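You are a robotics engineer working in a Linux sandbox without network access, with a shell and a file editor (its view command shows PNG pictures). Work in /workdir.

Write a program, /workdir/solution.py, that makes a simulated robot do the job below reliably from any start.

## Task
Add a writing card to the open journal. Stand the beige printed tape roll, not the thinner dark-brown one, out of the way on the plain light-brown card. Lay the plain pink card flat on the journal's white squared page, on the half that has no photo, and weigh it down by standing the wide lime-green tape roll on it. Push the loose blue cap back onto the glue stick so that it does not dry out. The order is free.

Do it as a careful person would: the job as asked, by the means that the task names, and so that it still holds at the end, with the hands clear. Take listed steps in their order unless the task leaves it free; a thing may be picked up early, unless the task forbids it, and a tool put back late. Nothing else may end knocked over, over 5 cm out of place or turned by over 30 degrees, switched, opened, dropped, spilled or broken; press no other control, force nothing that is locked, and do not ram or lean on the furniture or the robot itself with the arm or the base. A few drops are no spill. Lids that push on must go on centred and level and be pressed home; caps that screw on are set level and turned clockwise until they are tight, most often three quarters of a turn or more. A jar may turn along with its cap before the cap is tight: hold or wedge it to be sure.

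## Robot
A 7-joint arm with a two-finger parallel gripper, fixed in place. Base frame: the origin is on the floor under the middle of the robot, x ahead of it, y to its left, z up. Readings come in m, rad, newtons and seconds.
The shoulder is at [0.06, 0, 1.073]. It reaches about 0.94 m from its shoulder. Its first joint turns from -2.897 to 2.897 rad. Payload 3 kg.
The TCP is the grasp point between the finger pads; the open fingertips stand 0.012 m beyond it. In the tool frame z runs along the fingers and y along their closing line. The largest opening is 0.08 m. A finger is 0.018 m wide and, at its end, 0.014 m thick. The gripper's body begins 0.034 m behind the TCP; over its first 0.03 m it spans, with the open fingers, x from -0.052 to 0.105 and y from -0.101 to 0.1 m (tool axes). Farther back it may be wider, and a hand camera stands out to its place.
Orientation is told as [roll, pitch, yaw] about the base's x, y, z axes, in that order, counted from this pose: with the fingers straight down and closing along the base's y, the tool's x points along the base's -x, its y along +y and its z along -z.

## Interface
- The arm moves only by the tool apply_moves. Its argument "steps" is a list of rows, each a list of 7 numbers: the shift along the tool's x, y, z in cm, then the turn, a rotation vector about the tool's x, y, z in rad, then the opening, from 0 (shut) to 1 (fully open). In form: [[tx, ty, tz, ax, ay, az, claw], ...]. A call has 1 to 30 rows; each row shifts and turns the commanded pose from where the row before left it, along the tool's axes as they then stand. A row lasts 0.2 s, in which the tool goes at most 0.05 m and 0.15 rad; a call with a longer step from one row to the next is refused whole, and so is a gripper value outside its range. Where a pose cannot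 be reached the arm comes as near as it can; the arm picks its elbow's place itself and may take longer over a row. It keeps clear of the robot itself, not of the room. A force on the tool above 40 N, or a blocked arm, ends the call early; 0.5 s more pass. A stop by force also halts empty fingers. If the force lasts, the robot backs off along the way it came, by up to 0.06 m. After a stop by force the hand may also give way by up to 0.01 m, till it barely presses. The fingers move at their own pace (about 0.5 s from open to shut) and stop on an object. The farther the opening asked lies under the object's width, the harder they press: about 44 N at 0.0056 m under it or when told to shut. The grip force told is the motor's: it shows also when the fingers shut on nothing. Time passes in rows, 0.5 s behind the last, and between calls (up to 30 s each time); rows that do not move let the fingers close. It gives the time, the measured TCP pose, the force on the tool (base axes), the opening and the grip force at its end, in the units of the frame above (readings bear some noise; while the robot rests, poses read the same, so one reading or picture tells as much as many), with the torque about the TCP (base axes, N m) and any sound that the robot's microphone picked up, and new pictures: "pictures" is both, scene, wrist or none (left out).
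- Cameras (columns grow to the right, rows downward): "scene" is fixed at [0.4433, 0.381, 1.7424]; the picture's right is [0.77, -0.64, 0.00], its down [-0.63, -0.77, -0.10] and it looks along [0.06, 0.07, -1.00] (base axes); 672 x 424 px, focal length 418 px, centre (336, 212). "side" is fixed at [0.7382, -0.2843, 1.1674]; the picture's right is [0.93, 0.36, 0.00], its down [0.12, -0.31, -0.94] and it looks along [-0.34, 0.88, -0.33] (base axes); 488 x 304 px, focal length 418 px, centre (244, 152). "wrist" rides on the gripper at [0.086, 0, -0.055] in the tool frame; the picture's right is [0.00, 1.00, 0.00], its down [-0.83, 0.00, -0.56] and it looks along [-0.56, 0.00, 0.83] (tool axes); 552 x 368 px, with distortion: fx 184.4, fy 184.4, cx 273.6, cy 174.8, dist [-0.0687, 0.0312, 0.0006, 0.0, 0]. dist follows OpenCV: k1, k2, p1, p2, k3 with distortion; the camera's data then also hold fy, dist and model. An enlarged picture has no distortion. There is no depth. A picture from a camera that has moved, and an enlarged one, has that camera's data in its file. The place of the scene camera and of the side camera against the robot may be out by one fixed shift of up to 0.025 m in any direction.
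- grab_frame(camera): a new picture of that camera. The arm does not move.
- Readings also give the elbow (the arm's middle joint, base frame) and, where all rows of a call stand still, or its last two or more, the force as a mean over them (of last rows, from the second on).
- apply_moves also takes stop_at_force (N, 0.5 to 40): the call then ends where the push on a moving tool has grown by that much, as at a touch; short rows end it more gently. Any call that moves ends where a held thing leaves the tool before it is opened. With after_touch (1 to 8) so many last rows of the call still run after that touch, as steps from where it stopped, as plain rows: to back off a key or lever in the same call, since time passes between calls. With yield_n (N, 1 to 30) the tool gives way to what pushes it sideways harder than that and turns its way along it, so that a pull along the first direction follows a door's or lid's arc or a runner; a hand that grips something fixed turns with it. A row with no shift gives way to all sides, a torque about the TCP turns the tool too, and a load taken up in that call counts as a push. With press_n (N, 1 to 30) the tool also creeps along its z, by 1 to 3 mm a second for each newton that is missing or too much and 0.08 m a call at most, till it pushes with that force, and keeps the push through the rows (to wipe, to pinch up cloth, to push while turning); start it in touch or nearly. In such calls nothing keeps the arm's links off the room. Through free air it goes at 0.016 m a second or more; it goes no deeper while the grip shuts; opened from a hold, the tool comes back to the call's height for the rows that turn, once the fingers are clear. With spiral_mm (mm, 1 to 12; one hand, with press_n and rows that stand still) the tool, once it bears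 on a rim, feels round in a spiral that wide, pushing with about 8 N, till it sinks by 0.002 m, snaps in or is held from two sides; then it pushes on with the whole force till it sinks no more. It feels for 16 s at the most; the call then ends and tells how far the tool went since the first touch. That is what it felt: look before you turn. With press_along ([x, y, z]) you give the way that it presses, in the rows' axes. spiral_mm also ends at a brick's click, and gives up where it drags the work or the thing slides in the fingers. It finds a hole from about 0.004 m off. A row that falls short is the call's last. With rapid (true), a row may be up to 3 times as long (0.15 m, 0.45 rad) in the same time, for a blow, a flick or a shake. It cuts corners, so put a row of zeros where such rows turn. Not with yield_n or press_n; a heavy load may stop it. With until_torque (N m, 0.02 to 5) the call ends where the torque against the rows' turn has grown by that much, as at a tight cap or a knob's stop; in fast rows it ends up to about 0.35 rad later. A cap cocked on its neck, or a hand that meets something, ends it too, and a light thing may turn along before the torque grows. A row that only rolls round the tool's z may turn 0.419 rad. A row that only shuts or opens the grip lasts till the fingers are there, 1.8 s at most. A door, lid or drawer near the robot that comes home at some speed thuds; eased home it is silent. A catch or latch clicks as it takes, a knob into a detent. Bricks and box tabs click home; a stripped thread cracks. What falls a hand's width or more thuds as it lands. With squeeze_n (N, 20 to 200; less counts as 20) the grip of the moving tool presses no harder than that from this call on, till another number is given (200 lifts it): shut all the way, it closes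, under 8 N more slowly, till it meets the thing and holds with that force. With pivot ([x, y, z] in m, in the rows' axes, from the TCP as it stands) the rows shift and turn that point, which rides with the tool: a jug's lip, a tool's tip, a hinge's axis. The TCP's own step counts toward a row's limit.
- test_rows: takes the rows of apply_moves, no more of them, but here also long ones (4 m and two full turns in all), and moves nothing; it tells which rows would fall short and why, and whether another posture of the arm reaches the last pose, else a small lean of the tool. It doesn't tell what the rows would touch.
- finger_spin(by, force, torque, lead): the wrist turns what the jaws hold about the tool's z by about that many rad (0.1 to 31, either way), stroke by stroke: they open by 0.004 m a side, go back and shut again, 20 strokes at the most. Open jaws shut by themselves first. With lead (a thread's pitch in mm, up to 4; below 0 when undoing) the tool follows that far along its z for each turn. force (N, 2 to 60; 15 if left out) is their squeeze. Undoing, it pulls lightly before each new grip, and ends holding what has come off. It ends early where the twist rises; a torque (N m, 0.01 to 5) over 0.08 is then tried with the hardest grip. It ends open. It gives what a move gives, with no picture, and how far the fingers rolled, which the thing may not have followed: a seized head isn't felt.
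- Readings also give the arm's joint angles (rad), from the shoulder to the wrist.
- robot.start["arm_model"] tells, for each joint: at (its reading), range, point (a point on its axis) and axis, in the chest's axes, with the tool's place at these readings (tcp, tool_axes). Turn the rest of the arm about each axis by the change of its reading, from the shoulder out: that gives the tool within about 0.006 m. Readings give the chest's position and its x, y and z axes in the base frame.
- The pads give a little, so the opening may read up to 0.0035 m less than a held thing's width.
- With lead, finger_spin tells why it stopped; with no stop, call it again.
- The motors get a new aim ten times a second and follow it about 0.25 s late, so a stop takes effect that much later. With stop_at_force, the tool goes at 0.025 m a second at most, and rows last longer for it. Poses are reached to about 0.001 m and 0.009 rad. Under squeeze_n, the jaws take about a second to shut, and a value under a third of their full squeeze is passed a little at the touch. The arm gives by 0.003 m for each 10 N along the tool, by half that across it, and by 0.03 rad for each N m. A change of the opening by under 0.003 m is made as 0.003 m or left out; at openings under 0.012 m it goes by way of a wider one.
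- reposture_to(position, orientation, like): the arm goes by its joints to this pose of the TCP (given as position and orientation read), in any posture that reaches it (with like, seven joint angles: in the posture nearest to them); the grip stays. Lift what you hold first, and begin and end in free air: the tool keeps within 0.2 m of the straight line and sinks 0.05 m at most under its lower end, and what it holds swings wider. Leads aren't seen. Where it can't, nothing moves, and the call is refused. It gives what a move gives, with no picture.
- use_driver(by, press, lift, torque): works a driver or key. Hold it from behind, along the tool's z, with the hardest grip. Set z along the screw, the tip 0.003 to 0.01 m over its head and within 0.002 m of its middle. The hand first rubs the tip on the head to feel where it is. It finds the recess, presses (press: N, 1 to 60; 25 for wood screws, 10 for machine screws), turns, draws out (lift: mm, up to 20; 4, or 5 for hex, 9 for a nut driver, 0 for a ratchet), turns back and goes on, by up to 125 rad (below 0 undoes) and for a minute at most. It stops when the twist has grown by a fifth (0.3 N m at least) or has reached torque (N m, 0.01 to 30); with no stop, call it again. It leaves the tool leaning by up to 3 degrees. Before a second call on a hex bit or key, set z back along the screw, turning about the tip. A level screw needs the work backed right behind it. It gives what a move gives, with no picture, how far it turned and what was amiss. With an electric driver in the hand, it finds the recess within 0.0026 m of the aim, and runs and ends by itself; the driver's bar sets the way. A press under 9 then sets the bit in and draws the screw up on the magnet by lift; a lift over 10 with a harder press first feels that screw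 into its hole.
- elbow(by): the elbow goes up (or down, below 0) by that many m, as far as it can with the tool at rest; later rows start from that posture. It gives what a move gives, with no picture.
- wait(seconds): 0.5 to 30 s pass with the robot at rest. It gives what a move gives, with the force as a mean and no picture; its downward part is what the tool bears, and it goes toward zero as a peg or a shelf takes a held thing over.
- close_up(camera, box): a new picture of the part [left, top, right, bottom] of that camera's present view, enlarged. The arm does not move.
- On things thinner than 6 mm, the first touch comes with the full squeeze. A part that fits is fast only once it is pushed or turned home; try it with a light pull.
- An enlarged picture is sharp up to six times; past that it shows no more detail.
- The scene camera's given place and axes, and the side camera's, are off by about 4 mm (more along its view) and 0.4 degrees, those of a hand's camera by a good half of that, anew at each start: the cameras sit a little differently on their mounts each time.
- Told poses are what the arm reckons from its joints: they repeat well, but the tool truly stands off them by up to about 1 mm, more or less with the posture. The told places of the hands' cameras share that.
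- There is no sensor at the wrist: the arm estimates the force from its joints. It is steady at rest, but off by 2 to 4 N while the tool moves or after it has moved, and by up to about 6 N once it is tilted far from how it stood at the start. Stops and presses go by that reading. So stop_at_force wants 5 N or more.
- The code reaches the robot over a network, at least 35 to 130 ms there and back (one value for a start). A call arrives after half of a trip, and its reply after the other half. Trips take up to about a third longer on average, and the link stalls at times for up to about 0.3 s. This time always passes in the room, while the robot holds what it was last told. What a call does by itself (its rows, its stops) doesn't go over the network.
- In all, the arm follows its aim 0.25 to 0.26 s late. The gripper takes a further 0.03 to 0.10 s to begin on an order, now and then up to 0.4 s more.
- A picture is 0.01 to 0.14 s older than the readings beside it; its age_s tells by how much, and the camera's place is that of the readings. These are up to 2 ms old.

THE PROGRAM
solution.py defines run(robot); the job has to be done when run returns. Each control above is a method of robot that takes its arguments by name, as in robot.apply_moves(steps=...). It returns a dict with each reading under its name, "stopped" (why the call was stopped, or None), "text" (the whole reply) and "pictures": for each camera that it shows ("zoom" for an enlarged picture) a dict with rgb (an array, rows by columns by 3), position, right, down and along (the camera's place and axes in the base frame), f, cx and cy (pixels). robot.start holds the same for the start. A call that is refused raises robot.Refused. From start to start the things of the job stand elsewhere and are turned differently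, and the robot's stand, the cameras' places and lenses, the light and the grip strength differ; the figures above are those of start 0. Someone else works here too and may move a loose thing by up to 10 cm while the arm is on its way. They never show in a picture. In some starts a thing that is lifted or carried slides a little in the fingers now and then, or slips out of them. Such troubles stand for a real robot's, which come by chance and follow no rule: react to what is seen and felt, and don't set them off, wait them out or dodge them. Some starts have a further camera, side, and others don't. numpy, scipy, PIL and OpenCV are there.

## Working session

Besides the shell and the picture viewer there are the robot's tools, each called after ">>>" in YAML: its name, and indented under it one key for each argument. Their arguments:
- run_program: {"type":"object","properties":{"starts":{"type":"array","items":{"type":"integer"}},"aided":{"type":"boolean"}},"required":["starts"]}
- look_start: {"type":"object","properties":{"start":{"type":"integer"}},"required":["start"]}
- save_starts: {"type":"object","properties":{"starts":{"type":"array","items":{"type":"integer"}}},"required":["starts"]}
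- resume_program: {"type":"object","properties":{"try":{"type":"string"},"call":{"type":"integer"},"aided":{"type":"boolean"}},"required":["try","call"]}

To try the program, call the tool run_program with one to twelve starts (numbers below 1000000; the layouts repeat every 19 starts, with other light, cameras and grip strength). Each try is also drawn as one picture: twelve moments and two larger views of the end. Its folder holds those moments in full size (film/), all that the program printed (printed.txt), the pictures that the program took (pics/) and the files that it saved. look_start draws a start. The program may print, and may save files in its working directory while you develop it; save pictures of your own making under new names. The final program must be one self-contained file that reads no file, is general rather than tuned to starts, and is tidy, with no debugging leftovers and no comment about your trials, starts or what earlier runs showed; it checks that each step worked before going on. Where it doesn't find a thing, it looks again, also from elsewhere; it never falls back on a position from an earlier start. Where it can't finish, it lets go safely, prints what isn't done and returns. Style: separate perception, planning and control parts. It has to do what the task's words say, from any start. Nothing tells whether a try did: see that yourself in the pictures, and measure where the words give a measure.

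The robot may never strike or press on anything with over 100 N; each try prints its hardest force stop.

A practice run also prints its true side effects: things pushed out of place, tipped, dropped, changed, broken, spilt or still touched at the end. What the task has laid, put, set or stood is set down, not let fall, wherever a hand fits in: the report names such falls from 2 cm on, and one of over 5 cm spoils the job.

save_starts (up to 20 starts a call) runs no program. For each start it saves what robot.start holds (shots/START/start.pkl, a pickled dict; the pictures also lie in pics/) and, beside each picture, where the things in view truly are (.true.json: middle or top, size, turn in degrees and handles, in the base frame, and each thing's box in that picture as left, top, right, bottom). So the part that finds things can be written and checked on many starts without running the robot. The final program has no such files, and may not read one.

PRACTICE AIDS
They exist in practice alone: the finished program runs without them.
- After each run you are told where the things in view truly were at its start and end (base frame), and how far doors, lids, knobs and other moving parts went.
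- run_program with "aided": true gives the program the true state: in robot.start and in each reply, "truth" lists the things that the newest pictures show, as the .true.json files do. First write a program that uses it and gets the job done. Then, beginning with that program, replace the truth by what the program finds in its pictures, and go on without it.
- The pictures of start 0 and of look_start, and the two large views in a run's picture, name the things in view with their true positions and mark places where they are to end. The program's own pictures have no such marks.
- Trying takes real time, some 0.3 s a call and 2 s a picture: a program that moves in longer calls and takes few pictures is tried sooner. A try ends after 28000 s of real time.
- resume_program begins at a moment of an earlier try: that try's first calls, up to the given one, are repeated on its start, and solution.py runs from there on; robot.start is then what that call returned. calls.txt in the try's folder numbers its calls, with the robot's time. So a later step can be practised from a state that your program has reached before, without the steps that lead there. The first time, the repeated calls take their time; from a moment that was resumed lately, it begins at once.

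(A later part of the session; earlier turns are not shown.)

```bash
cd /workdir && cat build.sh && wc -l src/*.py && cat src/00_head.py src/10_percept.py
```

```text
#!/bin/bash
# build.sh [dev]: concatenate src/*.py into solution.py (dev adds the logging harness)
cd /workdir; python3 - "$1" <<'P'
import glob,sys
s='\n\n\n'.join(open(f).read().strip('\n') for f in sorted(glob.glob('src/*.py')))+'\n'
open('dev/prog.py','w').write(s)
if sys.argv[1]=='dev': s+=open('dev/tail.py').read()
open('solution.py','w').write(s); compile(s,'solution.py','exec'); print(s.count('\n'),'lines')
P
  108 src/00_head.py
  418 src/10_percept.py
  327 src/20_plan.py
  138 src/30_control.py
  174 src/40_observer.py
  366 src/50_job.py
 1531 total
"""Add a writing card to the open journal and cap the glue stick.

Parts: geometry, perception (pictures -> places of things), planning (places ->
poses and routes), control (poses -> robot calls) and the job itself.
Lengths are in metres and angles in radians, in the robot's base frame.
"""
import math
from collections import namedtuple

import cv2
import numpy as np
from scipy.optimize import least_squares
from scipy.spatial.transform import Rotation

Cylinder = namedtuple("Cylinder", "radius height")

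DESK_HEIGHT = 0.75                      # nominal; the hand measures it by touch
CARD_LENGTH, CARD_WIDTH = 0.102, 0.076
PAGE_HEIGHT = 0.004                     # of the squared page over the desk
PHOTO_LENGTH, PHOTO_WIDTH = 0.100, 0.074
PHOTO_OFFSET, PHOTO_TURN = 0.103, -0.028    # the photo against the middle of the free half
BORE_RADIUS = 0.015                     # of the tape rolls
CAP_RIMS = (0.0125, 0.0119)             # the radii of the cap's chamfered rims, below and above
STICK_SHOULDER = 0.065                  # the cap's rim rests here when it is home
STICK_BANDS = (0.013, 0.060)            # the dark label lies between these heights
CYLINDERS = {"beige roll": Cylinder(0.023, 0.025), "lime roll": Cylinder(0.0275, 0.032),
             "cap": Cylinder(0.0131, 0.028), "glue stick": Cylinder(0.0131, 0.081),
             "capped stick": Cylinder(0.0131, 0.093)}
JOURNAL = np.array([(-0.06, -0.165), (0.165, 0.055)])   # its corners, from the middle of the free half

FINGERTIP = 0.0125                      # beyond the TCP
MAX_OPENING = 0.08
UP = np.array([0.0, 0.0, 1.0])


class Setback(Exception):
    """A step did not go as planned; it may be tried again."""


# ---------------------------------------------------------------- geometry

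Pose = namedtuple("Pose", "position axes")
FINGERS_DOWN = np.diag([-1.0, 1.0, -1.0])


def turn(vector):
    return Rotation.from_rotvec(np.asarray(vector, float)).as_matrix()


def turn_between(axes_from, axes_to):
    """The rotation vector, in the first axes, that leads to the second."""
    return Rotation.from_matrix(axes_from.T @ axes_to).as_rotvec()


def heading(angle):
    return np.array([math.cos(angle), math.sin(angle), 0.0])


def bearing(vector):
    return math.atan2(vector[1], vector[0])


def wrap(angle, period=2 * math.pi):
    return (angle + period / 2) % period - period / 2


def gap(a, b):
    """Level distance between two points."""
    return math.hypot(a[0] - b[0], a[1] - b[1])


def at_height(point, z):
    return np.array([point[0], point[1], z])


def ramp(value, zero, one):
    return np.clip((value - zero) / (one - zero), 0.0, 1.0)


def grid(xs, ys, zs=(0.0,)):
    return np.stack(np.meshgrid(xs, ys, zs, indexing="ij"), -1).reshape(-1, 3)


def arcs(radii, heights, first=-180, last=165, count=24):
    """Points on level circles round the z axis, between two angles given in degrees."""
    r, z, a = grid(radii, heights, np.radians(np.linspace(first, last, count))).T
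    return np.stack([r * np.cos(a), r * np.sin(a), z], -1)


def rim(length, width, count=7):
    """Points round a level rectangle and their outward normals."""
    s = np.linspace(-0.42, 0.42, count)
    ends, sides = grid([-length / 2, length / 2], s * width), grid(s * length, [-width / 2, width / 2])
    return np.vstack([ends, sides]), np.vstack([np.sign(ends) * [1, 0, 0], np.sign(sides) * [0, 1, 0]])


def ball(centre, radius):
    return centre + radius * np.vstack([np.eye(3), -np.eye(3)])


def placed(points, position, yaw):
    """Local points, turned about z and shifted; position and yaw may be arrays of many places."""
    cos, sin = np.cos(yaw)[..., None], np.sin(yaw)[..., None]
    x, y, z = points.T
    turned = np.stack([cos * x - sin * y, sin * x + cos * y, z + 0 * cos], -1)
    return turned + np.asarray(position)[..., None, :]


# ---------------------------------------------------------------- perception

Sighting = namedtuple("Sighting", "position yaw score")     # position: the middle of the thing's foot
Shape = namedtuple("Shape", "parts seed symmetry")          # symmetry None: round, it faces the camera
Edge = namedtuple("Edge", "point inward")                   # the desk's near edge


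class View:
    """A picture with its camera model, and its colours as they differ from the desk's."""

    def __init__(self, picture, shift=(0.0, 0.0, 0.0), blockers=()):
        self.rgb = np.asarray(picture["rgb"])
        self.height, self.width = self.rgb.shape[:2]
        self.origin = np.asarray(picture["position"], float) + shift
        self.axes = np.array([picture["right"], picture["down"], picture["along"]], float)
        self.focal = np.array([picture["f"], picture.get("fy", picture["f"])], float)
        self.centre = np.array([picture["cx"], picture["cy"]], float) - 0.5
        self.dist = np.zeros(5) if picture.get("dist") is None else np.asarray(picture["dist"], float)
        self.clear = np.ones((self.height, self.width), np.float32)
        for points in blockers:
            ahead = points[(points - self.origin) @ self.axes[2] > 0.01]
            if len(ahead) > 2:
                pixels = np.clip(self.project(ahead), -3000, 3000).astype(np.int32)
                cv2.fillConvexPoly(self.clear, cv2.convexHull(pixels), 0.0)
        self.light, self.red, self.yellow = self._against_desk()
        self._colours = {}

    def _against_desk(self):
        """Log brightness, red-green and yellow-blue, each less the value of the bare desk nearby."""
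        r, g, b = np.moveaxis(np.log(cv2.GaussianBlur(self.rgb.astype(np.float32), (0, 0), 0.6) + 6), -1, 0)
        tones = np.dstack([(r + g + b) / 3, r - g, (r + g) / 2 - b])
        small = cv2.resize(tones, None, fx=0.25, fy=0.25, interpolation=cv2.INTER_AREA)
        light, red, yellow = np.moveaxis(small, -1, 0)
        rough = cv2.morphologyEx(light, cv2.MORPH_GRADIENT, np.ones((3, 3), np.uint8))
        usable = (rough < 0.12) & (light < 5.5) & (cv2.resize(self.clear, light.shape[::-1]) > 0.99)
        greyness = np.exp(-((red - 0.05) / 0.2) ** 2 - ((yellow - 0.12) / 0.3) ** 2)
        votes, reds, yellows = np.histogram2d(red.ravel(), yellow.ravel(), 60, [(-0.5, 0.7)] * 2,
                                              weights=(usable * greyness * np.exp(light)).ravel())
        i, j = np.unravel_index(cv2.GaussianBlur(votes, (0, 0), 1.0).argmax(), votes.shape)
        desk = np.zeros_like(small) + np.float32([0, reds[i] + 0.01, yellows[j] + 0.01])
        for _ in range(3):
            alike = usable & (np.abs(red - desk[..., 1]) < 0.05) & (np.abs(yellow - desk[..., 2]) < 0.08)
            weight = (alike & (light > desk[..., 0] - 0.25)).astype(np.float32)[..., None] + 1e-12
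            sums = np.dstack([small * weight, weight])
            sums = cv2.GaussianBlur(sums, (0, 0), 5) + 0.02 * cv2.GaussianBlur(sums, (0, 0), 16) \
                + 1e-4 * sums.mean((0, 1))
            desk = sums[..., :3] / sums[..., 3:]
        return np.moveaxis(tones - cv2.resize(desk, (self.width, self.height)), -1, 0).copy()

    def colour(self, name):
        if name not in self._colours:
            if name.startswith("not "):
                self._colours[name] = 1 - self.colour(name[4:])
            else:
                self._colours[name] = COLOURS[name](self.light, self.red, self.yellow).astype(np.float32)
        return self._colours[name]

    def project(self, points):
        """Pixels of points in the base frame; those behind the lens land far outside the picture."""
        local = (np.asarray(points, float) - self.origin) @ self.axes.T
        x, y = np.moveaxis(np.clip(local[..., :2] / np.maximum(local[..., 2:], 1e-3), -9, 9), -1, 0)
        if self.dist.any():
            k1, k2, p1, p2, k3 = self.dist
            r2 = x * x + y * y
            gain = 1 + r2 * (k1 + r2 * (k2 + r2 * k3))
            x, y = (x * gain + 2 * p1 * x * y + p2 * (r2 + 2 * x * x),
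                    y * gain + p1 * (r2 + 2 * y * y) + 2 * p2 * x * y)
        return np.where(local[..., 2:] > 1e-3, np.stack([x, y], -1) * self.focal + self.centre, -1e4)

    @staticmethod
    def read(image, pixels):
        """The image's values at a 2-D array of pixels; 0 outside it."""
        pixels = pixels.astype(np.float32)
        return cv2.remap(image, pixels[..., 0], pixels[..., 1], cv2.INTER_LINEAR)

    def sees(self, points):
        """Whether each of these points is in the picture and not behind the robot."""
        return self.read(self.clear, self.project(np.atleast_2d(points))[None])[0] > 0.99


COLOURS = {
    "pink": lambda v, r, y: ramp(r, .06, .12) * ramp(r, .55, .4) * ramp(r - y, -.12, -.02) * ramp(v, -1.1, -.7),
    "tan": lambda v, r, y: ramp(y, .2, .34) * ramp(r, .07, .14) * ramp(y - r, .03, .12) * ramp(v, -1.5, -1.1),
    "beige": lambda v, r, y: ramp(y, .14, .28) * ramp(r, -.02, .04) * ramp(v, -1.8, -1.3),
    "lime": lambda v, r, y: ramp(y, .3, .55) * ramp(r, .08, 0),
    "blue": lambda v, r, y: ramp(y, -.18, -.38) * ramp(r, -.1, -.3),
    "dark": lambda v, r, y: ramp(v, -.45, -.85),
    "hole": lambda v, r, y: np.maximum(ramp(v, -.35, -.75) * ramp(y, .42, .25), ramp(v, -1.2, -1.6) * ramp(y, .9, .6)),
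    "bluish": lambda v, r, y: ramp(y + r, -.06, -.4) * ramp(v, -.15, -.4),
    "grey": lambda v, r, y: (.6 + .4 * ramp(v, -.1, -.5)) * ramp(np.hypot(r, y), .5, .25),
    "desk": lambda v, r, y: ramp(np.hypot(r, .7 * y), .17, .09) * ramp(v, -1.15, -.7),
    "paper": lambda v, r, y: ramp(np.hypot(r, .7 * (y + .08)), .17, .1) * ramp(v, -.6, -.3),
    "paper or pink": lambda v, r, y: np.maximum(COLOURS["paper"](v, r, y), COLOURS["pink"](v, r, y)),
    "bright": lambda v, r, y: ramp(np.hypot(r, y), .15, .3) * ramp(v, -1.2, -.8),
}


def around(colour, cylinder, power, margins=(0.003, 0.007)):
    """Parts just outside the outline of a standing cylinder seen from +x: before, behind, left and right."""
    radii, heights = cylinder.radius + np.array(margins), np.linspace(0, cylinder.height, 4)
    return [(colour, points, power) for points in (
        arcs(radii, [0], -60, 60, 5), arcs(radii, [cylinder.height], 120, 240, 5),
        arcs(radii, heights, 90, 90, 1), arcs(radii, heights, -90, -90, 1))]


def flank(cylinder, heights):
    return arcs([cylinder.radius], heights, -55, 55, 5)


def card_shape(colour):
    points, normals = rim(CARD_LENGTH, CARD_WIDTH)
    inside = np.vstack([points - margin * normals for margin in (0.002, 0.006, 0.018)])
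    outside = np.vstack([points + margin * normals for margin in (0.002, 0.007)])
    return Shape([(colour, inside, 1.5), ("not " + colour, outside, 1.5)], (colour, [0, 0.028, 0]), math.pi)


def roll_shape(roll, top_colour, flank_colour):
    top = arcs([BORE_RADIUS + 0.002, roll.radius - 0.002], [roll.height], count=11, last=147)
    bore = arcs([0.005, BORE_RADIUS - 0.004], [roll.height], count=8, last=135)
    return Shape([(top_colour, top, 2), ("hole", bore, 1.2),
                  (flank_colour, flank(roll, np.array([0.2, 0.5, 0.8]) * roll.height), 0.3),
                  *around("not " + top_colour, roll, 0.08, (0.002, 0.004))],
                 (top_colour, [0, roll.radius - 0.005, roll.height]), None)


def cap_shape(cap):
    top = arcs([0.005, cap.radius - 0.002], [cap.height], count=8, last=135)
    return Shape([("blue", np.vstack([top, flank(cap, [0.003, 0.01, 0.018, 0.025])]), 1.2),
                  *around("not blue", cap, 0.4, (0.002, 0.005)), *around("desk", cap, 0.25, (0.005, 0.012))],
                 ("blue", [cap.radius - 0.003, 0, cap.height - 0.006]), None)


def stick_shape(stick):
    """Two blue bands with a grey or black label between them, under a pale tip."""
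    foot, band = np.array([0.003, 0.009]), np.array([0.061, 0.063])
    beside = arcs([stick.radius + 0.004, stick.radius + 0.009], np.r_[foot, band], -90, 90, 2)
    tip = arcs([0.002, 0.006], [stick.height], count=4, last=90)
    return Shape([("bluish", flank(stick, foot), 0.8), ("bluish", flank(stick, band), 0.8),
                  ("grey", flank(stick, np.linspace(0.018, 0.053, 5)), 1), ("desk", tip, 0.7),
                  ("not blue", beside, 2), *around("desk", stick, 0.08, (0.004, 0.012))],
                 ("bluish", [stick.radius, 0, 0.006]), None)


def capped_shape(stick):
    """A blue foot and a blue head with the label between them."""
    foot, head = np.array([0.003, 0.009]), np.linspace(0.062, 0.09, 8)
    beside = arcs([stick.radius + 0.004, stick.radius + 0.009], np.r_[foot, head], -90, 90, 2)
    return Shape([("bluish", flank(stick, foot), 0.8), ("bluish", flank(stick, head), 2),
                  ("not blue", flank(stick, np.linspace(0.018, 0.053, 5)), 1), ("not blue", beside, 2),
                  *around("not blue", stick, 0.3)], ("bluish", [stick.radius, 0, 0.006]), None)


def page_shape():
    """The journal about the middle of its free half page; x points to the photo, y away from the spine."""
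    middle = np.array([PHOTO_OFFSET, 0, PAGE_HEIGHT])
    photo = middle + grid(np.linspace(-0.045, 0.045, 7), np.linspace(-0.032, 0.032, 5))
    margins = [middle + grid(np.linspace(-0.045, 0.045, 7), [side * (PHOTO_WIDTH / 2 + 0.004)]) for side in (-1, 1)]
    free = grid(np.linspace(-0.04, 0.046, 7), np.linspace(-0.042, 0.042, 5), [PAGE_HEIGHT])
    facing = grid(np.linspace(-0.038, 0.14, 7), [-0.06, -0.095, -0.13], [PAGE_HEIGHT])
    beyond = grid([-0.08], np.linspace(-0.13, 0.04, 7))
    return Shape([("dark", photo, 1), *[("paper", margin, 0.4) for margin in margins], ("paper or pink", free, 0.7),
                  ("bright", facing, 0.5), ("desk", beyond, 0.5)], ("dark", middle), 2 * math.pi)


SHAPES = {"pink card": card_shape("pink"), "brown card": card_shape("tan"), "page": page_shape(),
          "beige roll": roll_shape(CYLINDERS["beige roll"], "tan", "beige"),
          "lime roll": roll_shape(CYLINDERS["lime roll"], "lime", "lime"),
          "cap": cap_shape(CYLINDERS["cap"]), "glue stick": stick_shape(CYLINDERS["glue stick"]),
          "capped stick": capped_shape(CYLINDERS["capped stick"])}


def shape_yaws(view, shape, positions, yaws):
    if shape.symmetry:
        return yaws
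    return np.arctan2(view.origin[1] - positions[:, 1], view.origin[0] - positions[:, 0])


def shape_scores(view, shape, positions, yaws):
    """How well the shape fits at each of many places, from 0 to 1; hidden points count as doubtful."""
    yaws = shape_yaws(view, shape, positions, yaws)
    scores = np.ones(len(positions))
    for first in range(0, len(positions), 5000):
        batch = slice(first, first + 5000)
        for colour, points, power in shape.parts:
            pixels = view.project(placed(points, positions[batch], yaws[batch]))
            clear = view.read(view.clear, pixels)
            support = view.read(view.colour(colour), pixels) * clear + 0.3 * (1 - clear)
            scores[batch] *= (0.02 + 0.98 * support.mean(1)) ** power
    return scores


def find_shape(view, shape, centre, radius, allowed=None, count=1):
    """The best places for a shape within a radius of a centre and at its height, best first."""
    step = 0.008 if shape.symmetry else 0.004
    span = np.arange(-radius, radius + step / 2, step)
    spots = grid(span, span)
    spots = spots[np.hypot(spots[:, 0], spots[:, 1]) <= radius] + centre
    if allowed is not None:
        spots = spots[allowed(spots)]
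    seed_colour, seed_point = shape.seed
    seed_image = cv2.dilate(view.colour(seed_colour) * view.clear, np.ones((3, 3), np.uint8))
    trials = []
    for yaw in np.arange(0, shape.symmetry or 0.1, math.pi / 18):
        yaws = shape_yaws(view, shape, spots, np.full(len(spots), yaw))
        u, v = np.rint(view.project(placed(np.array([seed_point], float), spots, yaws)[:, 0])).astype(int).T
        hit = (u >= 0) & (v >= 0) & (u < view.width) & (v < view.height)
        hit[hit] = seed_image[v[hit], u[hit]] > 0.4
        trials.append(np.column_stack([spots[hit], yaws[hit]]))
    trials = np.vstack(trials)
    sketch = shape._replace(parts=[(colour, points[::3], power) for colour, points, power in shape.parts])
    scores = shape_scores(view, sketch, trials[:, :3], trials[:, 3])
    found = []
    while len(found) < count + 3 and len(scores) and scores.max() > 0:
        best = trials[scores.argmax()]
        scores[np.hypot(*(trials[:, :2] - best[:2]).T) < 0.025] = 0
        found.append(climb(view, shape, best, step))
    found.sort(key=lambda sighting: -sighting.score)
    return [s for i, s in enumerate(found) if all(gap(s.position, t.position) > 0.02 for t in found[:i])][:count]


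def climb(view, shape, place, step):
    """Improve a place (x, y, z, yaw) on ever finer grids."""
    offsets = np.linspace(-1, 1, 5)
    moves = grid(offsets, offsets, offsets * 20 if shape.symmetry else [0.0])
    moves = np.insert(moves, 2, 0.0, axis=1)
    for size in (step, step / 2, step / 4):
        trials = place + moves * size
        scores = shape_scores(view, shape, trials[:, :3], trials[:, 3])
        place = np.average(trials, 0, np.exp((scores / scores.max() - 1) / 0.01))
    return Sighting(place[:3], place[3], scores.max())


Piece = namedtuple("Piece", "image points normals tangents")    # of an outline; the image is brighter inside


def find_edges(view, piece, reach):
    """Near each point of a piece: the edge's pixel, its normal in the picture and how sure it is."""
    offsets = np.linspace(-1, 1, 41)
    normals = np.cross(piece.tangents, piece.points - view.origin)
    normals *= (np.sign((normals * piece.normals).sum(1)) / np.linalg.norm(normals, axis=1))[:, None]
    pixels = view.project(piece.points[:, None] + reach * offsets[:, None] * normals[:, None])
    drops = -np.gradient(cv2.GaussianBlur(view.read(piece.image, pixels), (7, 1), 1.2), axis=1)
    peak = (drops * (1 - 0.5 * offsets ** 2)).argmax(1)
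    strength = drops[np.arange(len(peak)), peak]
    crest = np.maximum(drops - 0.5 * strength[:, None], 0) * (np.abs(np.arange(41) - peak[:, None]) < 9)
    edge = piece.points + reach * ((crest @ offsets) / (crest.sum(1) + 1e-9))[:, None] * normals
    along = view.project(edge + 1e-3 * piece.tangents) - view.project(edge)
    across = along[:, ::-1] * [1, -1] / (np.linalg.norm(along, axis=1, keepdims=True) + 1e-9)
    seen = view.read(view.clear, pixels).min(1) > 0.99
    typical = max(np.percentile(strength[seen], 70), 0.005) if seen.any() else 1.0
    return view.project(edge), across, seen * ramp(strength / typical, 0.15, 0.6)


def fit_outline(view, outline, guess, reaches, pull=1.0):
    """Adjust a model's numbers till its outline(numbers), a list of pieces, lies on the picture's edges.

    pull holds each number to its guess (pixels per unit). Returns the numbers and the
    share of the outline that lies on an edge."""
    numbers = guess = np.array(guess, float)
    distance = np.linalg.norm(outline(guess)[0].points.mean(0) - view.origin)
    slack = 1 + 0.0003 * view.focal[0] / distance       # pixels by which a true edge may miss the model
    for reach in reaches:
        found = [find_edges(view, piece, reach) for piece in outline(numbers)]
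        targets, across, weights = (np.concatenate(column) for column in zip(*found))

        def misses(trial):
            pixels = view.project(np.vstack([piece.points for piece in outline(trial)]))
            return ((pixels - targets) * across).sum(1)

        numbers = least_squares(lambda trial: np.r_[misses(trial) * weights, (trial - guess) * pull], numbers,
                                loss="soft_l1", f_scale=slack / 4, x_scale=1e-3).x
    return numbers, float(np.mean((np.abs(misses(numbers)) < slack) * weights))


def level_piece(image, points, normals, position, yaw):
    normals = placed(normals, np.zeros(3), yaw)
    return Piece(image, placed(points, position, yaw), normals, np.cross(UP, normals))


def fit_card(view, sighting, image, free_height=False):
    """A card's place from its edges; with free_height its distance follows from its size."""
    points, normals = rim(CARD_LENGTH, CARD_WIDTH, 12)
    numbers, share = fit_outline(view, lambda n: [level_piece(image, points, normals, n[:3], n[3])],
                                 [*sighting.position, sighting.yaw], (0.007, 0.004, 0.003),
                                 np.array([1, 1, 1 if free_height else 1e5, 1]))
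    return Sighting(numbers[:3], numbers[3], sighting.score), share


def fit_page(view, sighting):
    """The free half page's place from the rim of the photo on the other half."""
    points, normals = rim(PHOTO_LENGTH, PHOTO_WIDTH, 10)
    dark, z = -view.light, sighting.position[2]

    def outline(n):
        middle = at_height(n, z + PAGE_HEIGHT) + PHOTO_OFFSET * heading(n[2])
        return [level_piece(dark, points, normals, middle, n[2] + PHOTO_TURN)]

    numbers, share = fit_outline(view, outline, [*sighting.position[:2], sighting.yaw], (0.008, 0.005, 0.003))
    return Sighting(at_height(numbers, z), numbers[2], sighting.score), share


def fit_roll(view, sighting, roll):
    """A tape roll's place from the rim of its bore, the far rim of its top and the near rim of its foot."""
    bore, dull = arcs([1.0], [0]), -(view.light + view.yellow)

    def outline(n):
        front = facing(view, Pose(at_height(n, sighting.position[2]), np.eye(3)))
        return [level_piece(dull, (BORE_RADIUS + n[2]) * bore, bore, front.position + roll.height * UP, 0.0),
                rim_piece(view.yellow, front, roll.radius, roll.height, 1, 180),
                rim_piece(view.yellow, front, roll.radius, 0, -1)]

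    numbers, share = fit_outline(view, outline, [*sighting.position[:2], 0], (0.005, 0.003, 0.002),
                                 np.array([300, 300, 2000]))
    return sighting._replace(position=at_height(numbers, sighting.position[2])), share


def fit_stick(view, sighting):
    """A standing glue stick's place from the rims of its two blue bands."""
    blue, radius = -(view.red + view.yellow), CYLINDERS["glue stick"].radius

    def outline(n):
        frame = facing(view, Pose(at_height(n, sighting.position[2]), np.eye(3)))
        return [rim_piece(blue, frame, radius, height, way)
                for height, way in ((0, -1), (STICK_BANDS[0], 1), (STICK_BANDS[1], -1))]

    numbers, share = fit_outline(view, outline, sighting.position[:2], (0.004, 0.002, 0.0015))
    return sighting._replace(position=at_height(numbers, sighting.position[2])), share


def fit_cap(view, frame, held=False):
    """The frame of the cap's rim; a held cap may also have slid, or tipped about the frame's y axis."""
    blue, cap = -(view.red + view.yellow), CYLINDERS["cap"]
    deep = blue - 0.7 * view.light

    def moved(n):
        return Pose(frame.position + frame.axes @ n[:3], frame.axes @ turn([0, n[3], 0]))

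    def outline(n):
        front = facing(view, moved(n))
        rims = [rim_piece(blue, front, CAP_RIMS[0], 0, -1), rim_piece(blue, front, CAP_RIMS[1], cap.height, 1, 180)]
        return rims if held else [*rims, side_piece(view, deep, front, cap.radius + n[4], 0.001, cap.height - 0.003)]

    numbers, share = fit_outline(view, outline, np.zeros(5), (0.007, 0.004, 0.002, 0.0015),
                                 np.array([700, 1, 300, 30, 500] if held else [1, 1, 1e5, 1e4, 500]))
    return moved(numbers), share


def facing(view, frame):
    """A cylinder's frame, turned about its axis till x points to the camera."""
    return Pose(frame.position, frame.axes @ turn(bearing((view.origin - frame.position) @ frame.axes) * UP))


def framed_piece(image, frame, points, normals, tangents):
    return Piece(image, frame.position + points @ frame.axes.T, normals @ frame.axes.T, tangents @ frame.axes.T)


def rim_piece(image, frame, radius, height, way, middle=0):
    """An arc of a cylinder's rim round an angle in degrees; way is 1 if the image is brighter below it, else -1."""
    points = arcs([radius], [height], middle - 65, middle + 65, 15)
    return framed_piece(image, frame, points, 0 * points + way * UP, np.cross(UP, points) / radius)


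def side_piece(view, image, frame, radius, low, high):
    """The two lines along which the camera's rays graze a cylinder."""
    distance = (view.origin - frame.position) @ frame.axes[:, 0]
    graze = math.degrees(math.acos(min(radius / distance, 0.99)))
    points = arcs([radius], np.linspace(low, high, 10), -graze, graze, 2)
    return framed_piece(image, frame, points, points * [1, 1, 0] / radius, 0 * points + UP)


def find_desk_edge(view, desk):
    """The straight border, facing the robot, between the desk's colour and the floor's."""
    angles, distances, _ = grid(np.radians(np.arange(-180, 180, 2)), np.arange(0.1, 0.6, 0.01)).T
    feet = np.stack([distances * np.cos(angles), distances * np.sin(angles), desk + 0 * angles], -1)
    sides = [view.project(placed(grid([offset], np.linspace(-0.8, 0.8, 33)), feet, angles))
             for offset in (-0.015, 0.015, 0.05)]
    outer, inner, farther = (view.read(view.colour("desk"), pixels) for pixels in sides)
    seen = view.read(view.clear, sides[0]) * view.read(view.clear, sides[1])
    best = (seen * (np.minimum(inner, farther) - outer)).sum(1).argmax()
    return Edge(feet[best], heading(angles[best]))


def fit_desk_edge(view, edge, near, span):
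    """The edge, refined within a span to both sides of a point; the camera must be over the desk."""
    foot = near - ((near - edge.point) @ edge.inward) * edge.inward
    foot[2] = edge.point[2]
    points = grid([0.0], np.linspace(-span, span, 40))
    image = view.colour("desk") + 0.5 * view.light
    numbers, share = fit_outline(
        view, lambda n: [level_piece(image, points, 0 * points + [-1, 0, 0], foot + n[0] * edge.inward, n[1])],
        [0.0, bearing(edge.inward)], (0.045, 0.02, 0.008, 0.004))
    return Edge(foot + numbers[0] * edge.inward, heading(numbers[1])), share


def refine(view, name, sighting):
    """A sighting made exact by the thing's edges, and the share of them that was found."""
    if name == "page":
        return fit_page(view, sighting)
    if name.endswith("card"):
        return fit_card(view, sighting, view.red if name == "pink card" else view.yellow)
    if name.endswith("roll"):
        return fit_roll(view, sighting, CYLINDERS[name])
    if name.endswith("stick"):
        return fit_stick(view, sighting)
    frame, share = fit_cap(view, Pose(sighting.position, np.eye(3)))
    return sighting._replace(position=frame.position), share


def hand_blockers(pose, opening, held=None):
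    """Convex parts of the hand, and of a held cylinder, that hide things from a camera."""
    parts = [grid([-0.03, 0.022], np.linspace(-0.105, 0.105, 9), [-0.034, -0.04])]
    for side in (-1, 1):
        tip = grid([-0.011, 0.011], side * (opening / 2 + np.array([-0.001, 0.016])), [0.0145, -0.008])
        root = grid([-0.013, 0.013], side * (opening / 2 + np.array([0.004, 0.032])), [-0.034])
        parts.append(np.vstack([tip, root]))
    if held is not None:
        parts.append(arcs([held.radius + 0.006], [-0.02, held.height]))
    return [pose.position + part @ pose.axes.T for part in parts]
```

```bash
cd /workdir && cat src/20_plan.py src/30_control.py
```

```text
# ---------------------------------------------------------------- planning

Grip = namedtuple("Grip", "turn tilt opening turn_rate")    # fingertips on a card; turn_rate in rad per m slid
Stroke = namedtuple("Stroke", "start end grip")             # the card's places, as x, y, z, yaw
Grab = namedtuple("Grab", "side joints")                    # side 1: the tool's y points up; -1: down

TWISTS = np.arange(-1.75, 3.2, 0.25)    # of the hand against the arm's plane: what the last joint allows
CARD_GRIPS = [Grip(quarters * math.pi / 2, tilt, *((0.06, 12.0) if quarters % 2 else (0.04, 6.0)))
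              for quarters in range(4) for tilt in (-0.33, -0.17, 0.17, 0.33)]
STROKE_LENGTH = 0.07                    # at most
STROKE_LAG = 0.0035                     # the fingertips slip this far before the card follows them
CARD_OVERHANG = 0.035
LAY_PITCH = math.radians(43)
LAY_SHORT = 0.005                       # the card's far edge lands short, and creeps on as the near one comes down
LET_DOWN = ((50, 0.011, 0.014), (56, 0.006, 0.008), (61, 0.002, 0.005),     # the lower fingertip's pitch in degrees,
            (64, -0.002, 0.004), (64, -0.014, 0.004))                       # reach under the card, and height


def leaning(yaw, tilt=0.0):
    """Tool axes with the fingers down, tipped towards the yaw's direction; they close level."""
    return turn(yaw * UP) @ turn([0, -tilt, 0]) @ FINGERS_DOWN


def pitched(yaw, pitch, side):
    """Tool axes that point along a yaw and down by a pitch, with one finger above the other."""
    return leaning(yaw, math.pi / 2 - pitch) @ turn([0, 0, side * math.pi / 2])


def raised(pose, height):
    return Pose(pose.position + height * UP, pose.axes)


class ArmModel:
    """The arm's kinematics, from the joint axes that the robot reports."""

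    def __init__(self, start):
        model, chest = start["arm_model"], np.asarray(start["chest position"], float)
        self.joints, self.limits = np.array(model["at"]), np.array(model["range"])
        self.points, self.directions = model["point"] + chest, np.array(model["axis"])
        self.tool = Pose(model["tcp"] + chest, Rotation.from_matrix(np.transpose(model["tool_axes"])).as_matrix())
        self.shoulder = self.points[1]

    def forward(self, joints):
        """The tool's pose, and each joint's point and direction."""
        spin, shift, points, directions = np.eye(3), np.zeros(3), [], []
        for step, point, direction in zip(turn(self.directions * (joints - self.joints)[:, None]),
                                          self.points, self.directions):
            points.append(spin @ point + shift)
            directions.append(spin @ direction)
            spin, shift = spin @ step, shift + spin @ (point - step @ point)
        return Pose(spin @ self.tool.position + shift, spin @ self.tool.axes), np.array(points), np.array(directions)

    def solve(self, pose, seed):
        """Joint angles near a seed that reach the pose, well within their ranges and with a bent elbow; or None."""
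        low, high = self.limits.T + [[0.12], [-0.12]]
        low[3] = 1.0
        joints = np.clip(seed, low, high)
        for _ in range(25):
            tool, points, directions = self.forward(joints)
            error = np.r_[pose.position - tool.position, 0.3 * tool.axes @ turn_between(tool.axes, pose.axes)]
            if np.linalg.norm(error) < 5e-4:
                return joints
            jacobian = np.vstack([np.cross(directions, tool.position - points).T, 0.3 * directions.T])
            step = jacobian.T @ np.linalg.solve(jacobian @ jacobian.T + 1e-4 * np.eye(6), error)
            joints = np.clip(joints + step * min(1, 0.4 / np.abs(step).max()), low, high)
        return None

    def azimuth(self, point):
        return bearing(point - self.shoulder)

    def to_polar(self, pose):
        """Radius, azimuth and height about the shoulder's axis; the hand's twist and swing against the arm's plane."""
        azimuth = self.azimuth(pose.position)
        axes = turn(-azimuth * UP) @ pose.axes
        swing = np.cross(-UP, axes[:, 2])
        swing *= math.acos(np.clip(-axes[2, 2], -1, 1)) / max(np.linalg.norm(swing), 1e-9)
        twist = wrap(bearing(-(turn(-swing) @ axes)[:, 0]) - TWISTS.mean()) + TWISTS.mean()
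        return np.array([gap(pose.position, self.shoulder), azimuth, pose.position[2], twist, *swing[:2]])

    def from_polar(self, polar):
        radius, azimuth, height, twist, *swing = polar
        return Pose(at_height(self.shoulder + radius * heading(azimuth), height),
                    turn(azimuth * UP) @ turn([*swing, 0]) @ leaning(twist))

    def reaches(self, pose):
        _, azimuth, _, twist, *_ = self.to_polar(pose)
        return self.solve(pose, [azimuth, 0.5, 0, 1.6, 0, 1.0, -twist]) is not None

    def arc(self, start, end):
        """Poses from one to another that swing round the robot and twist the hand the way it can go."""
        first, last = self.to_polar(start), self.to_polar(end)
        change = last - first
        distance = np.linalg.norm(change[:3] * [1, max(first[0], last[0]), 1])
        angle = abs(change[1]) + abs(change[3]) + np.linalg.norm(change[4:])
        count = math.ceil(max(distance / 0.035, angle / 0.125, 1))
        return [self.from_polar(first + change * (i + 1) / count) for i in range(count)]

    def viewpoint(self, target, distance):
        """A pose whose fingers point at the target from above, leaning as little as the reach allows."""
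        for tilt in (0.0, 0.15, 0.3, 0.45, 0.6):
            axes = leaning(self.azimuth(target), tilt)
            pose = Pose(target + distance * (UP - math.tan(tilt) * heading(self.azimuth(target))), axes)
            if self.reaches(pose):
                return pose
        return None


def hand_boxes(opening):
    """The hand's body, camera and fingers as boxes (low corner, high corner) in the tool's axes."""
    inner = opening / 2
    return [((-0.052, -0.101, -0.25), (0.052, 0.101, -0.034)), ((0, -0.04, -0.12), (0.105, 0.04, -0.034)),
            ((-0.011, -inner - 0.016, -0.01), (0.011, inner + 0.016, FINGERTIP)),
            ((-0.013, -inner - 0.032, -0.034), (0.013, inner + 0.032, -0.01))]


def clearance(poses, boxes, points):
    """The least distance from boxes, which ride along these poses, to any of the points."""
    positions, axes = (np.array(column) for column in zip(*poses))
    local = (points - positions[:, None]) @ axes
    return min(np.linalg.norm(local - np.clip(local, low, high), axis=-1).min(initial=1.0) for low, high in boxes)


def depth_below(axes, boxes):
    """How far the boxes hang below the TCP."""
    return max(-np.minimum(np.multiply(low, axes[2]), np.multiply(high, axes[2])).sum() for low, high in boxes)


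def obstacle_points(places, without=()):
    """Points on the outsides of the known things."""
    points = [np.empty((0, 3))]
    for name, sighting in places.items():
        if name in without:
            continue
        if name in CYLINDERS:
            radius, height = CYLINDERS[name]
            local = arcs([radius], np.linspace(0, height, round(height / 0.02) + 1), count=12, last=150)
        elif name == "page":
            local = rim(*np.ptp(JOURNAL, axis=0), 12)[0] + [*JOURNAL.mean(0), 0]
        else:
            local = np.vstack([rim(CARD_LENGTH, CARD_WIDTH)[0],
                               grid([-CARD_LENGTH / 2, CARD_LENGTH / 2], [-CARD_WIDTH / 2, CARD_WIDTH / 2])])
        points.append(placed(local, sighting.position, sighting.yaw))
    return np.vstack(points)


def plan_descent(model, point, tilt, opening, obstacles, shunned=()):
    """The cost and pose of the best way to bring the TCP down on a point with this tilt, or None."""
    options = []
    for twist in TWISTS:
        pose = Pose(point, leaning(model.azimuth(point) + twist, tilt))
        room = min(clearance([raised(pose, h) for h in (0, 0.02, 0.04)], hand_boxes(opening), obstacles),
                   point[2] - depth_below(pose.axes, hand_boxes(opening)[:2]) - DESK_HEIGHT - 0.005)
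        dislike = sum(math.exp(-(np.linalg.norm(turn_between(pose.axes, axes)) / 0.7) ** 2) for axes in shunned)
        if room > 0.004:
            options.append((abs(tilt) + 0.1 * abs(twist) + 25 * max(0, 0.03 - room) + dislike, pose))
    options.sort(key=lambda option: option[0])
    return next((option for option in options if model.reaches(option[1])), None)


def plan_transfer(model, source, target, opening, source_obstacles, target_obstacles, shunned=()):
    """Poses to take and to set down a standing thing; both lean alike, so that it stays upright."""
    best = (math.inf, None, None)
    for tilt in sorted(np.arange(-5, 6) / 10, key=abs):
        if 2 * abs(tilt) >= best[0]:
            break
        put = plan_descent(model, target, tilt, opening, target_obstacles)
        take = put and plan_descent(model, source, tilt, opening, source_obstacles, shunned)
        if take and take[0] + put[0] < best[0]:
            best = (take[0] + put[0], take[1], put[1])
    if best[1] is None:
        raise Setback("the hand has no room, or no reach, to take it and set it down")
    return best[1:]


def plan_carry(model, start, end, boxes, obstacles, lowest):
    """The lowest arc, with the TCP at least at a given height, on which the boxes clear the obstacles."""
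    for height in lowest + np.arange(0, 0.2, 0.02):
        first, last = (Pose(at_height(pose.position, height), pose.axes) for pose in (start, end))
        poses = [first, *model.arc(first, last)]
        if clearance(poses, boxes, obstacles) > 0.018:
            break
    return poses


def overhangs(card, edge):
    """Whether one end of the card stands out squarely over the desk's edge, far enough to be pinched."""
    return abs(CARD_LENGTH / 2 - (card.position - edge.point) @ edge.inward - CARD_OVERHANG) < 0.005 \
        and abs(wrap(card.yaw - bearing(edge.inward), math.pi)) < 0.12


def card_place(page):
    """Where the card belongs on the free half of a page: just clear of the photo."""
    return page._replace(position=page.position - 0.001 * heading(page.yaw) + PAGE_HEIGHT * UP)


def lies_at(card, place, slack):
    return gap(card.position, place.position) < slack and abs(wrap(card.yaw - place.yaw, math.pi)) < 15 * slack


def plan_grab(model, edge, near, shunned):
    """How the hand, held level, can pinch a card that overhangs the edge near this point; or None."""
    point = near - ((near - edge.point) @ edge.inward) * edge.inward
    along = (point - model.shoulder) @ np.cross(edge.inward, UP)
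    if not 0.33 <= abs(along) <= 0.62 or any(gap(point, other) < 0.04 for other in shunned):
        return None
    side, yaw = int(np.sign(along)), bearing(edge.inward)
    axes = pitched(yaw, 0, side)
    joints = [model.azimuth(point) - 0.4 * side, 0.9, 0, 2.2, 1.6 * side, 1.7, -1.5 if side > 0 else -1.64]
    for back, height in ((0.02, 0), (0.07, 0), (0.07, 0.22)):
        joints = model.solve(Pose(point - back * edge.inward + height * UP, axes), joints)
        if joints is None:
            return None
    return Grab(side, joints)


def edge_goals(model, edge, shunned):
    """Places for the card over the edge, well within the stretches where the hand can pinch it."""
    points = [edge.point + along * np.cross(edge.inward, UP) for along in np.arange(-0.9, 0.9, 0.02)]
    good = [plan_grab(model, edge, point, shunned) for point in points]
    return [Sighting(points[i] + (CARD_LENGTH / 2 - CARD_OVERHANG) * edge.inward, bearing(edge.inward), 1)
            for i in range(1, len(points) - 1) if all(good[i - 1:i + 2])]


def roomy_goals(card, edge, obstacles):
    """Places a little way from the card, at which the hand can twist freely."""
    tall = obstacles[obstacles[:, 2] > card.position[2] + 0.04]
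    return [card._replace(position=point) for point in card.position + arcs([0.06, 0.12], [0], count=12, last=150)
            if (point - edge.point) @ edge.inward > 0.05 and all(gap(point, other) > 0.14 for other in tall)]


def card_routes(card, goals):
    """Ways of one or two straight legs from a card to one of the goals, as arrays of places (x, y, z, yaw)."""
    start = np.r_[card.position, card.yaw]
    for goal in goals:
        change = wrap(goal.yaw - card.yaw, math.pi)
        end = np.r_[goal.position, card.yaw + change]
        yield np.array([start, end])
        for corner in (*(card.position + arcs([0.035, 0.07, 0.14], [0], last=135, count=8)),
                       *(goal.position + arcs([0.07], [0], last=135, count=8))):
            first, second = gap(card.position, corner), gap(corner, goal.position)
            for share in (first / (first + second), 0.0, 1.0):
                yield np.array([start, np.r_[corner, card.yaw + share * change], end])


def route_length(route):
    return np.linalg.norm(np.diff(route[:, :2], axis=0), axis=1).sum()


def subdivide(route, step):
    legs = [np.linspace(a, b, max(math.ceil(gap(a, b) / step - 1e-6), 1) + 1)[1:] for a, b in zip(route, route[1:])]
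    return np.vstack([route[0], *legs])


def turn_rate(start, end):
    return max(abs(end[3] - start[3]) - 0.05, 0) / max(gap(start, end) - 2 * STROKE_LAG, 1e-3)


def fingers_on(place, grip):
    return Pose(place[:3] + FINGERTIP * UP, leaning(place[3] + grip.turn, grip.tilt))


def stroke_poses(stroke):
    """The hand's first and last pose; they allow for the card's lagging behind the fingertips."""
    change = stroke.end - stroke.start
    lead = np.r_[STROKE_LAG * heading(bearing(change)), 0]
    return fingers_on(stroke.start - lead, stroke.grip), \
        fingers_on(stroke.end + [0, 0, 0, np.clip(change[3] / 3, -0.05, 0.05)], stroke.grip)


def plan_stroke(model, start, end, obstacles):
    """The cost and the best way to slide the card straight between two places, under two fingertips."""
    places, options = np.linspace(start, end, 4), []
    azimuths = np.array([model.azimuth(place[:3]) for place in places])
    for grip in CARD_GRIPS:
        twists = np.unwrap(wrap(places[:, 3] + grip.turn - azimuths - TWISTS.mean())) + TWISTS.mean()
        if turn_rate(start, end) <= grip.turn_rate and TWISTS[0] < twists.min() and twists.max() < TWISTS[-1]:
            room = clearance([fingers_on(place, grip) for place in places], hand_boxes(grip.opening)[:2], obstacles)
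            if room > 0.006:
                cost = 5 * max(0, 0.03 - room) + 0.002 * np.abs(twists).max() + 0.1 / grip.turn_rate \
                    + 0.01 * grip.tilt + max(0, abs(grip.tilt) - 0.2)
                options.append((cost, Stroke(start, end, grip)))
    return next(((cost, stroke) for cost, stroke in sorted(options, key=lambda option: option[0])
                 if all(model.reaches(fingers_on(place, stroke.grip)) for place in (start, end))), (math.inf, None))


def plan_slide(model, card, goals, edge, obstacles, clutter):
    """The best strokes that slide the card to one of the goals; or None.

    The card keeps off the obstacles, and as far as it can off what clutter(points) rates as not bare."""
    outline = rim(CARD_LENGTH, CARD_WIDTH)[0]
    card_box = [((-CARD_LENGTH / 2, -CARD_WIDTH / 2, -0.01), (CARD_LENGTH / 2, CARD_WIDTH / 2, 0.01))]
    wanted = min(0.012, clearance([Pose(card.position, turn(card.yaw * UP))], card_box, obstacles) - 0.001)
    best = (math.inf, None)
    for route in sorted(card_routes(card, goals), key=route_length):
        if route_length(route) >= best[0]:
            break
        inside, rate = (route[:, :3] - edge.point) @ edge.inward, max(map(turn_rate, route, route[1:]))
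        if rate > max(grip.turn_rate for grip in CARD_GRIPS) or np.any(inside[1:-1] < 0.035):
            continue
        places = subdivide(route, 0.015)
        room = clearance([Pose(*frame) for frame in zip(places[:, :3], turn(places[:, 3:] * UP))], card_box, obstacles)
        cost = route_length(route) * (1 + 6 * clutter(placed(outline, places[:, :3], places[:, 3])).mean()) \
            + 0.003 * rate + 30 * max(0, wanted - room)
        strokes, places = [], subdivide(route, STROKE_LENGTH)
        for start, end in zip(places, places[1:]):
            if cost < best[0]:
                effort, stroke = plan_stroke(model, start, end, obstacles)
                cost += effort
                strokes.append(stroke)
        if cost < best[0]:
            best = (cost, strokes)
    return best[1]


def plan_lay(place, side, length):
    """Poses that lay down a card which stands out of the fingers by a length.

    At the first, its far edge is on the ground; there the fingers open wide. Along the others, the
    lower finger lets the near edge down and draws out from under it."""
    middle, yaw, forward = place.position, place.yaw, heading(place.yaw)
    axes = pitched(yaw, LAY_PITCH, side)
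    poses = [Pose(middle + (CARD_LENGTH / 2 - LAY_SHORT) * forward + 0.0005 * UP - length * axes[:, 2], axes)]
    for degrees, ahead, height in LET_DOWN:
        axes = pitched(yaw, math.radians(degrees), side)
        tip = middle + (ahead - CARD_LENGTH / 2) * forward + height * UP
        poses.append(Pose(tip - FINGERTIP * axes[:, 2] + side * MAX_OPENING / 2 * axes[:, 1], axes))
    return poses
# ---------------------------------------------------------------- control

class Arm:
    """Turns poses into robot calls, and notices when one goes wrong."""

    def __init__(self, robot):
        self.robot, self.reading = robot, robot.start
        self.model = ArmModel(robot.start)
        self.opening = MAX_OPENING      # as asked
        self.holding = False

    @property
    def pose(self):
        return Pose(np.array(self.reading["position"], float),
                    Rotation.from_euler("xyz", self.reading["orientation"]).as_matrix() @ FINGERS_DOWN)

    @property
    def width(self):
        return self.reading["grip_width"]

    def call(self, control, **arguments):
        try:
            reply = getattr(self.robot, control)(**arguments)
        except self.robot.Refused as refusal:
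            raise Setback(f"the robot refused {control}: {refusal}") from None
        if "position" in reply:
            self.reading = reply
        return reply

    def rows(self, poses, step, turn_step):
        rows, last = [], self.pose
        for pose in poses:
            shift, spin = pose.position - last.position, turn_between(last.axes, pose.axes)
            count = math.ceil(max(np.linalg.norm(shift) / step, np.linalg.norm(spin) / turn_step, 1))
            for i in range(count):
                axes = last.axes @ turn(spin * i / count)
                rows.append([*map(float, 100 * shift @ axes / count), *map(float, spin / count),
                             self.opening / MAX_OPENING])
            last = pose
        return rows

    def send(self, rows, **options):
        """Run rows; returns why they were stopped, if they were."""
        for first in range(0, len(rows), 30):
            stopped = self.call("apply_moves", steps=rows[first:first + 30], **options)["stopped"]
            if stopped and "left the tool" in stopped:
                self.holding = False
                raise Setback("it slipped out of the fingers")
            if stopped:
                return stopped
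        return None

    def go(self, *poses, step=0.04, turn_step=0.13):
        """Move through free air along these poses; what the first go leaves of the way, a second makes up."""
        for route, slack in ((poses, 0.003), (poses[-1:], 0.008)):
            stopped = self.send(self.rows(route, step, turn_step))
            if stopped:
                raise Setback(f"the arm was stopped: {stopped}")
            if np.linalg.norm(self.pose.position - poses[-1].position) < slack:
                return
        raise Setback("the arm fell short of its aim")

    def shift(self, vector, step=0.04):
        self.go(Pose(self.pose.position + vector, self.pose.axes), step=step)

    def travel(self, goal, floor):
        """Go to a pose: up, over at a height that keeps the whole hand above the floor, and down."""
        start, boxes = self.pose, hand_boxes(MAX_OPENING)
        if gap(start.position, goal.position) > 0.012 or np.linalg.norm(turn_between(start.axes, goal.axes)) > 0.12:
            height = floor + max(depth_below(pose.axes, boxes) for pose in (start, *self.model.arc(start, goal)))
        else:
            height = max(start.position[2], goal.position[2])
        first, last = (raised(pose, max(0, height - pose.position[2])) for pose in (start, goal))
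        if first.position[2] > start.position[2] + 0.005:
            self.go(first)
        self.go(*self.model.arc(first, last))
        if last.position[2] > goal.position[2]:
            self.go(goal)

    def feel(self, goal, step=0.004):
        """Move gently to a pose; tells whether a touch ended the move. A stop counts once it recurs."""
        before = None
        for _ in range(5):
            if not self.send(self.rows([goal], step, 0.05), stop_at_force=6):
                return False
            if before is not None and np.linalg.norm(self.pose.position - before) < 0.0015:
                break
            before, step = self.pose.position, 0.001
        return True

    def approach(self, goal):
        """Move gently to a pose that should be free."""
        if self.feel(goal) and np.linalg.norm(self.pose.position - goal.position) > 0.003:
            raise Setback("something is in the hand's way")

    def rest(self, rows=1, **options):
        return self.send([[0, 0, 0, 0, 0, 0, self.opening / MAX_OPENING]] * rows, **options)

    def open(self, opening, rows=2):
        shares = np.linspace(min(self.width, opening), opening, rows + 1)[1:] / MAX_OPENING
        self.opening, self.holding = opening, False
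        self.send([[0, 0, 0, 0, 0, 0, float(share)] for share in shares])

    def shut(self, squeeze):
        self.opening = 0.0
        self.rest(3, squeeze_n=squeeze)
        self.holding = True

    def press_home(self):
        """Press what the hand holds straight down, ever harder, then take the load off."""
        down = -self.pose.axes[2]
        for force in (15, 30):
            self.rest(8, press_n=force, press_along=down.tolist())
        if not self.send([[*map(float, 0.04 * down), 0, 0, 0, 0]] * 3):
            self.rest(6, press_n=3, press_along=down.tolist())

    def rub(self, goal, depth=0.003):
        """From a light touch, bear down and move to a pose at the same height; then lift off.

        The load comes on only while the fingers move, since a start under load jolts them."""
        start = self.pose
        shift, spin = (goal.position - start.position) * [1, 1, 0], turn_between(start.axes, goal.axes)
        count = int(np.clip(max(np.linalg.norm(shift) / 0.003, 2 + np.linalg.norm(spin) / 0.045), 4, 28))
        poses = [Pose(start.position + shift * i / count - min(i / 3, 1) * depth * UP,
                      start.axes @ turn(spin * max(i - 2, 0) / (count - 2))) for i in range(1, count + 1)]
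        self.send(self.rows([*poses, poses[-1], raised(poses[-1], 0.015)], 0.02, 0.1))

    def reposture(self, pose, joints):
        orientation = Rotation.from_matrix(pose.axes @ FINGERS_DOWN).as_euler("xyz")
        reply = self.call("reposture_to", position=pose.position.tolist(), orientation=orientation.tolist(),
                          like=joints.tolist())
        if reply["stopped"]:
            raise Setback(f"the arm was stopped: {reply['stopped']}")

    def picture(self, camera, box=None):
        if box is None:
            return self.call("grab_frame", camera=camera)["pictures"][camera]
        return self.call("close_up", camera=camera, box=box)["pictures"]["zoom"]
```

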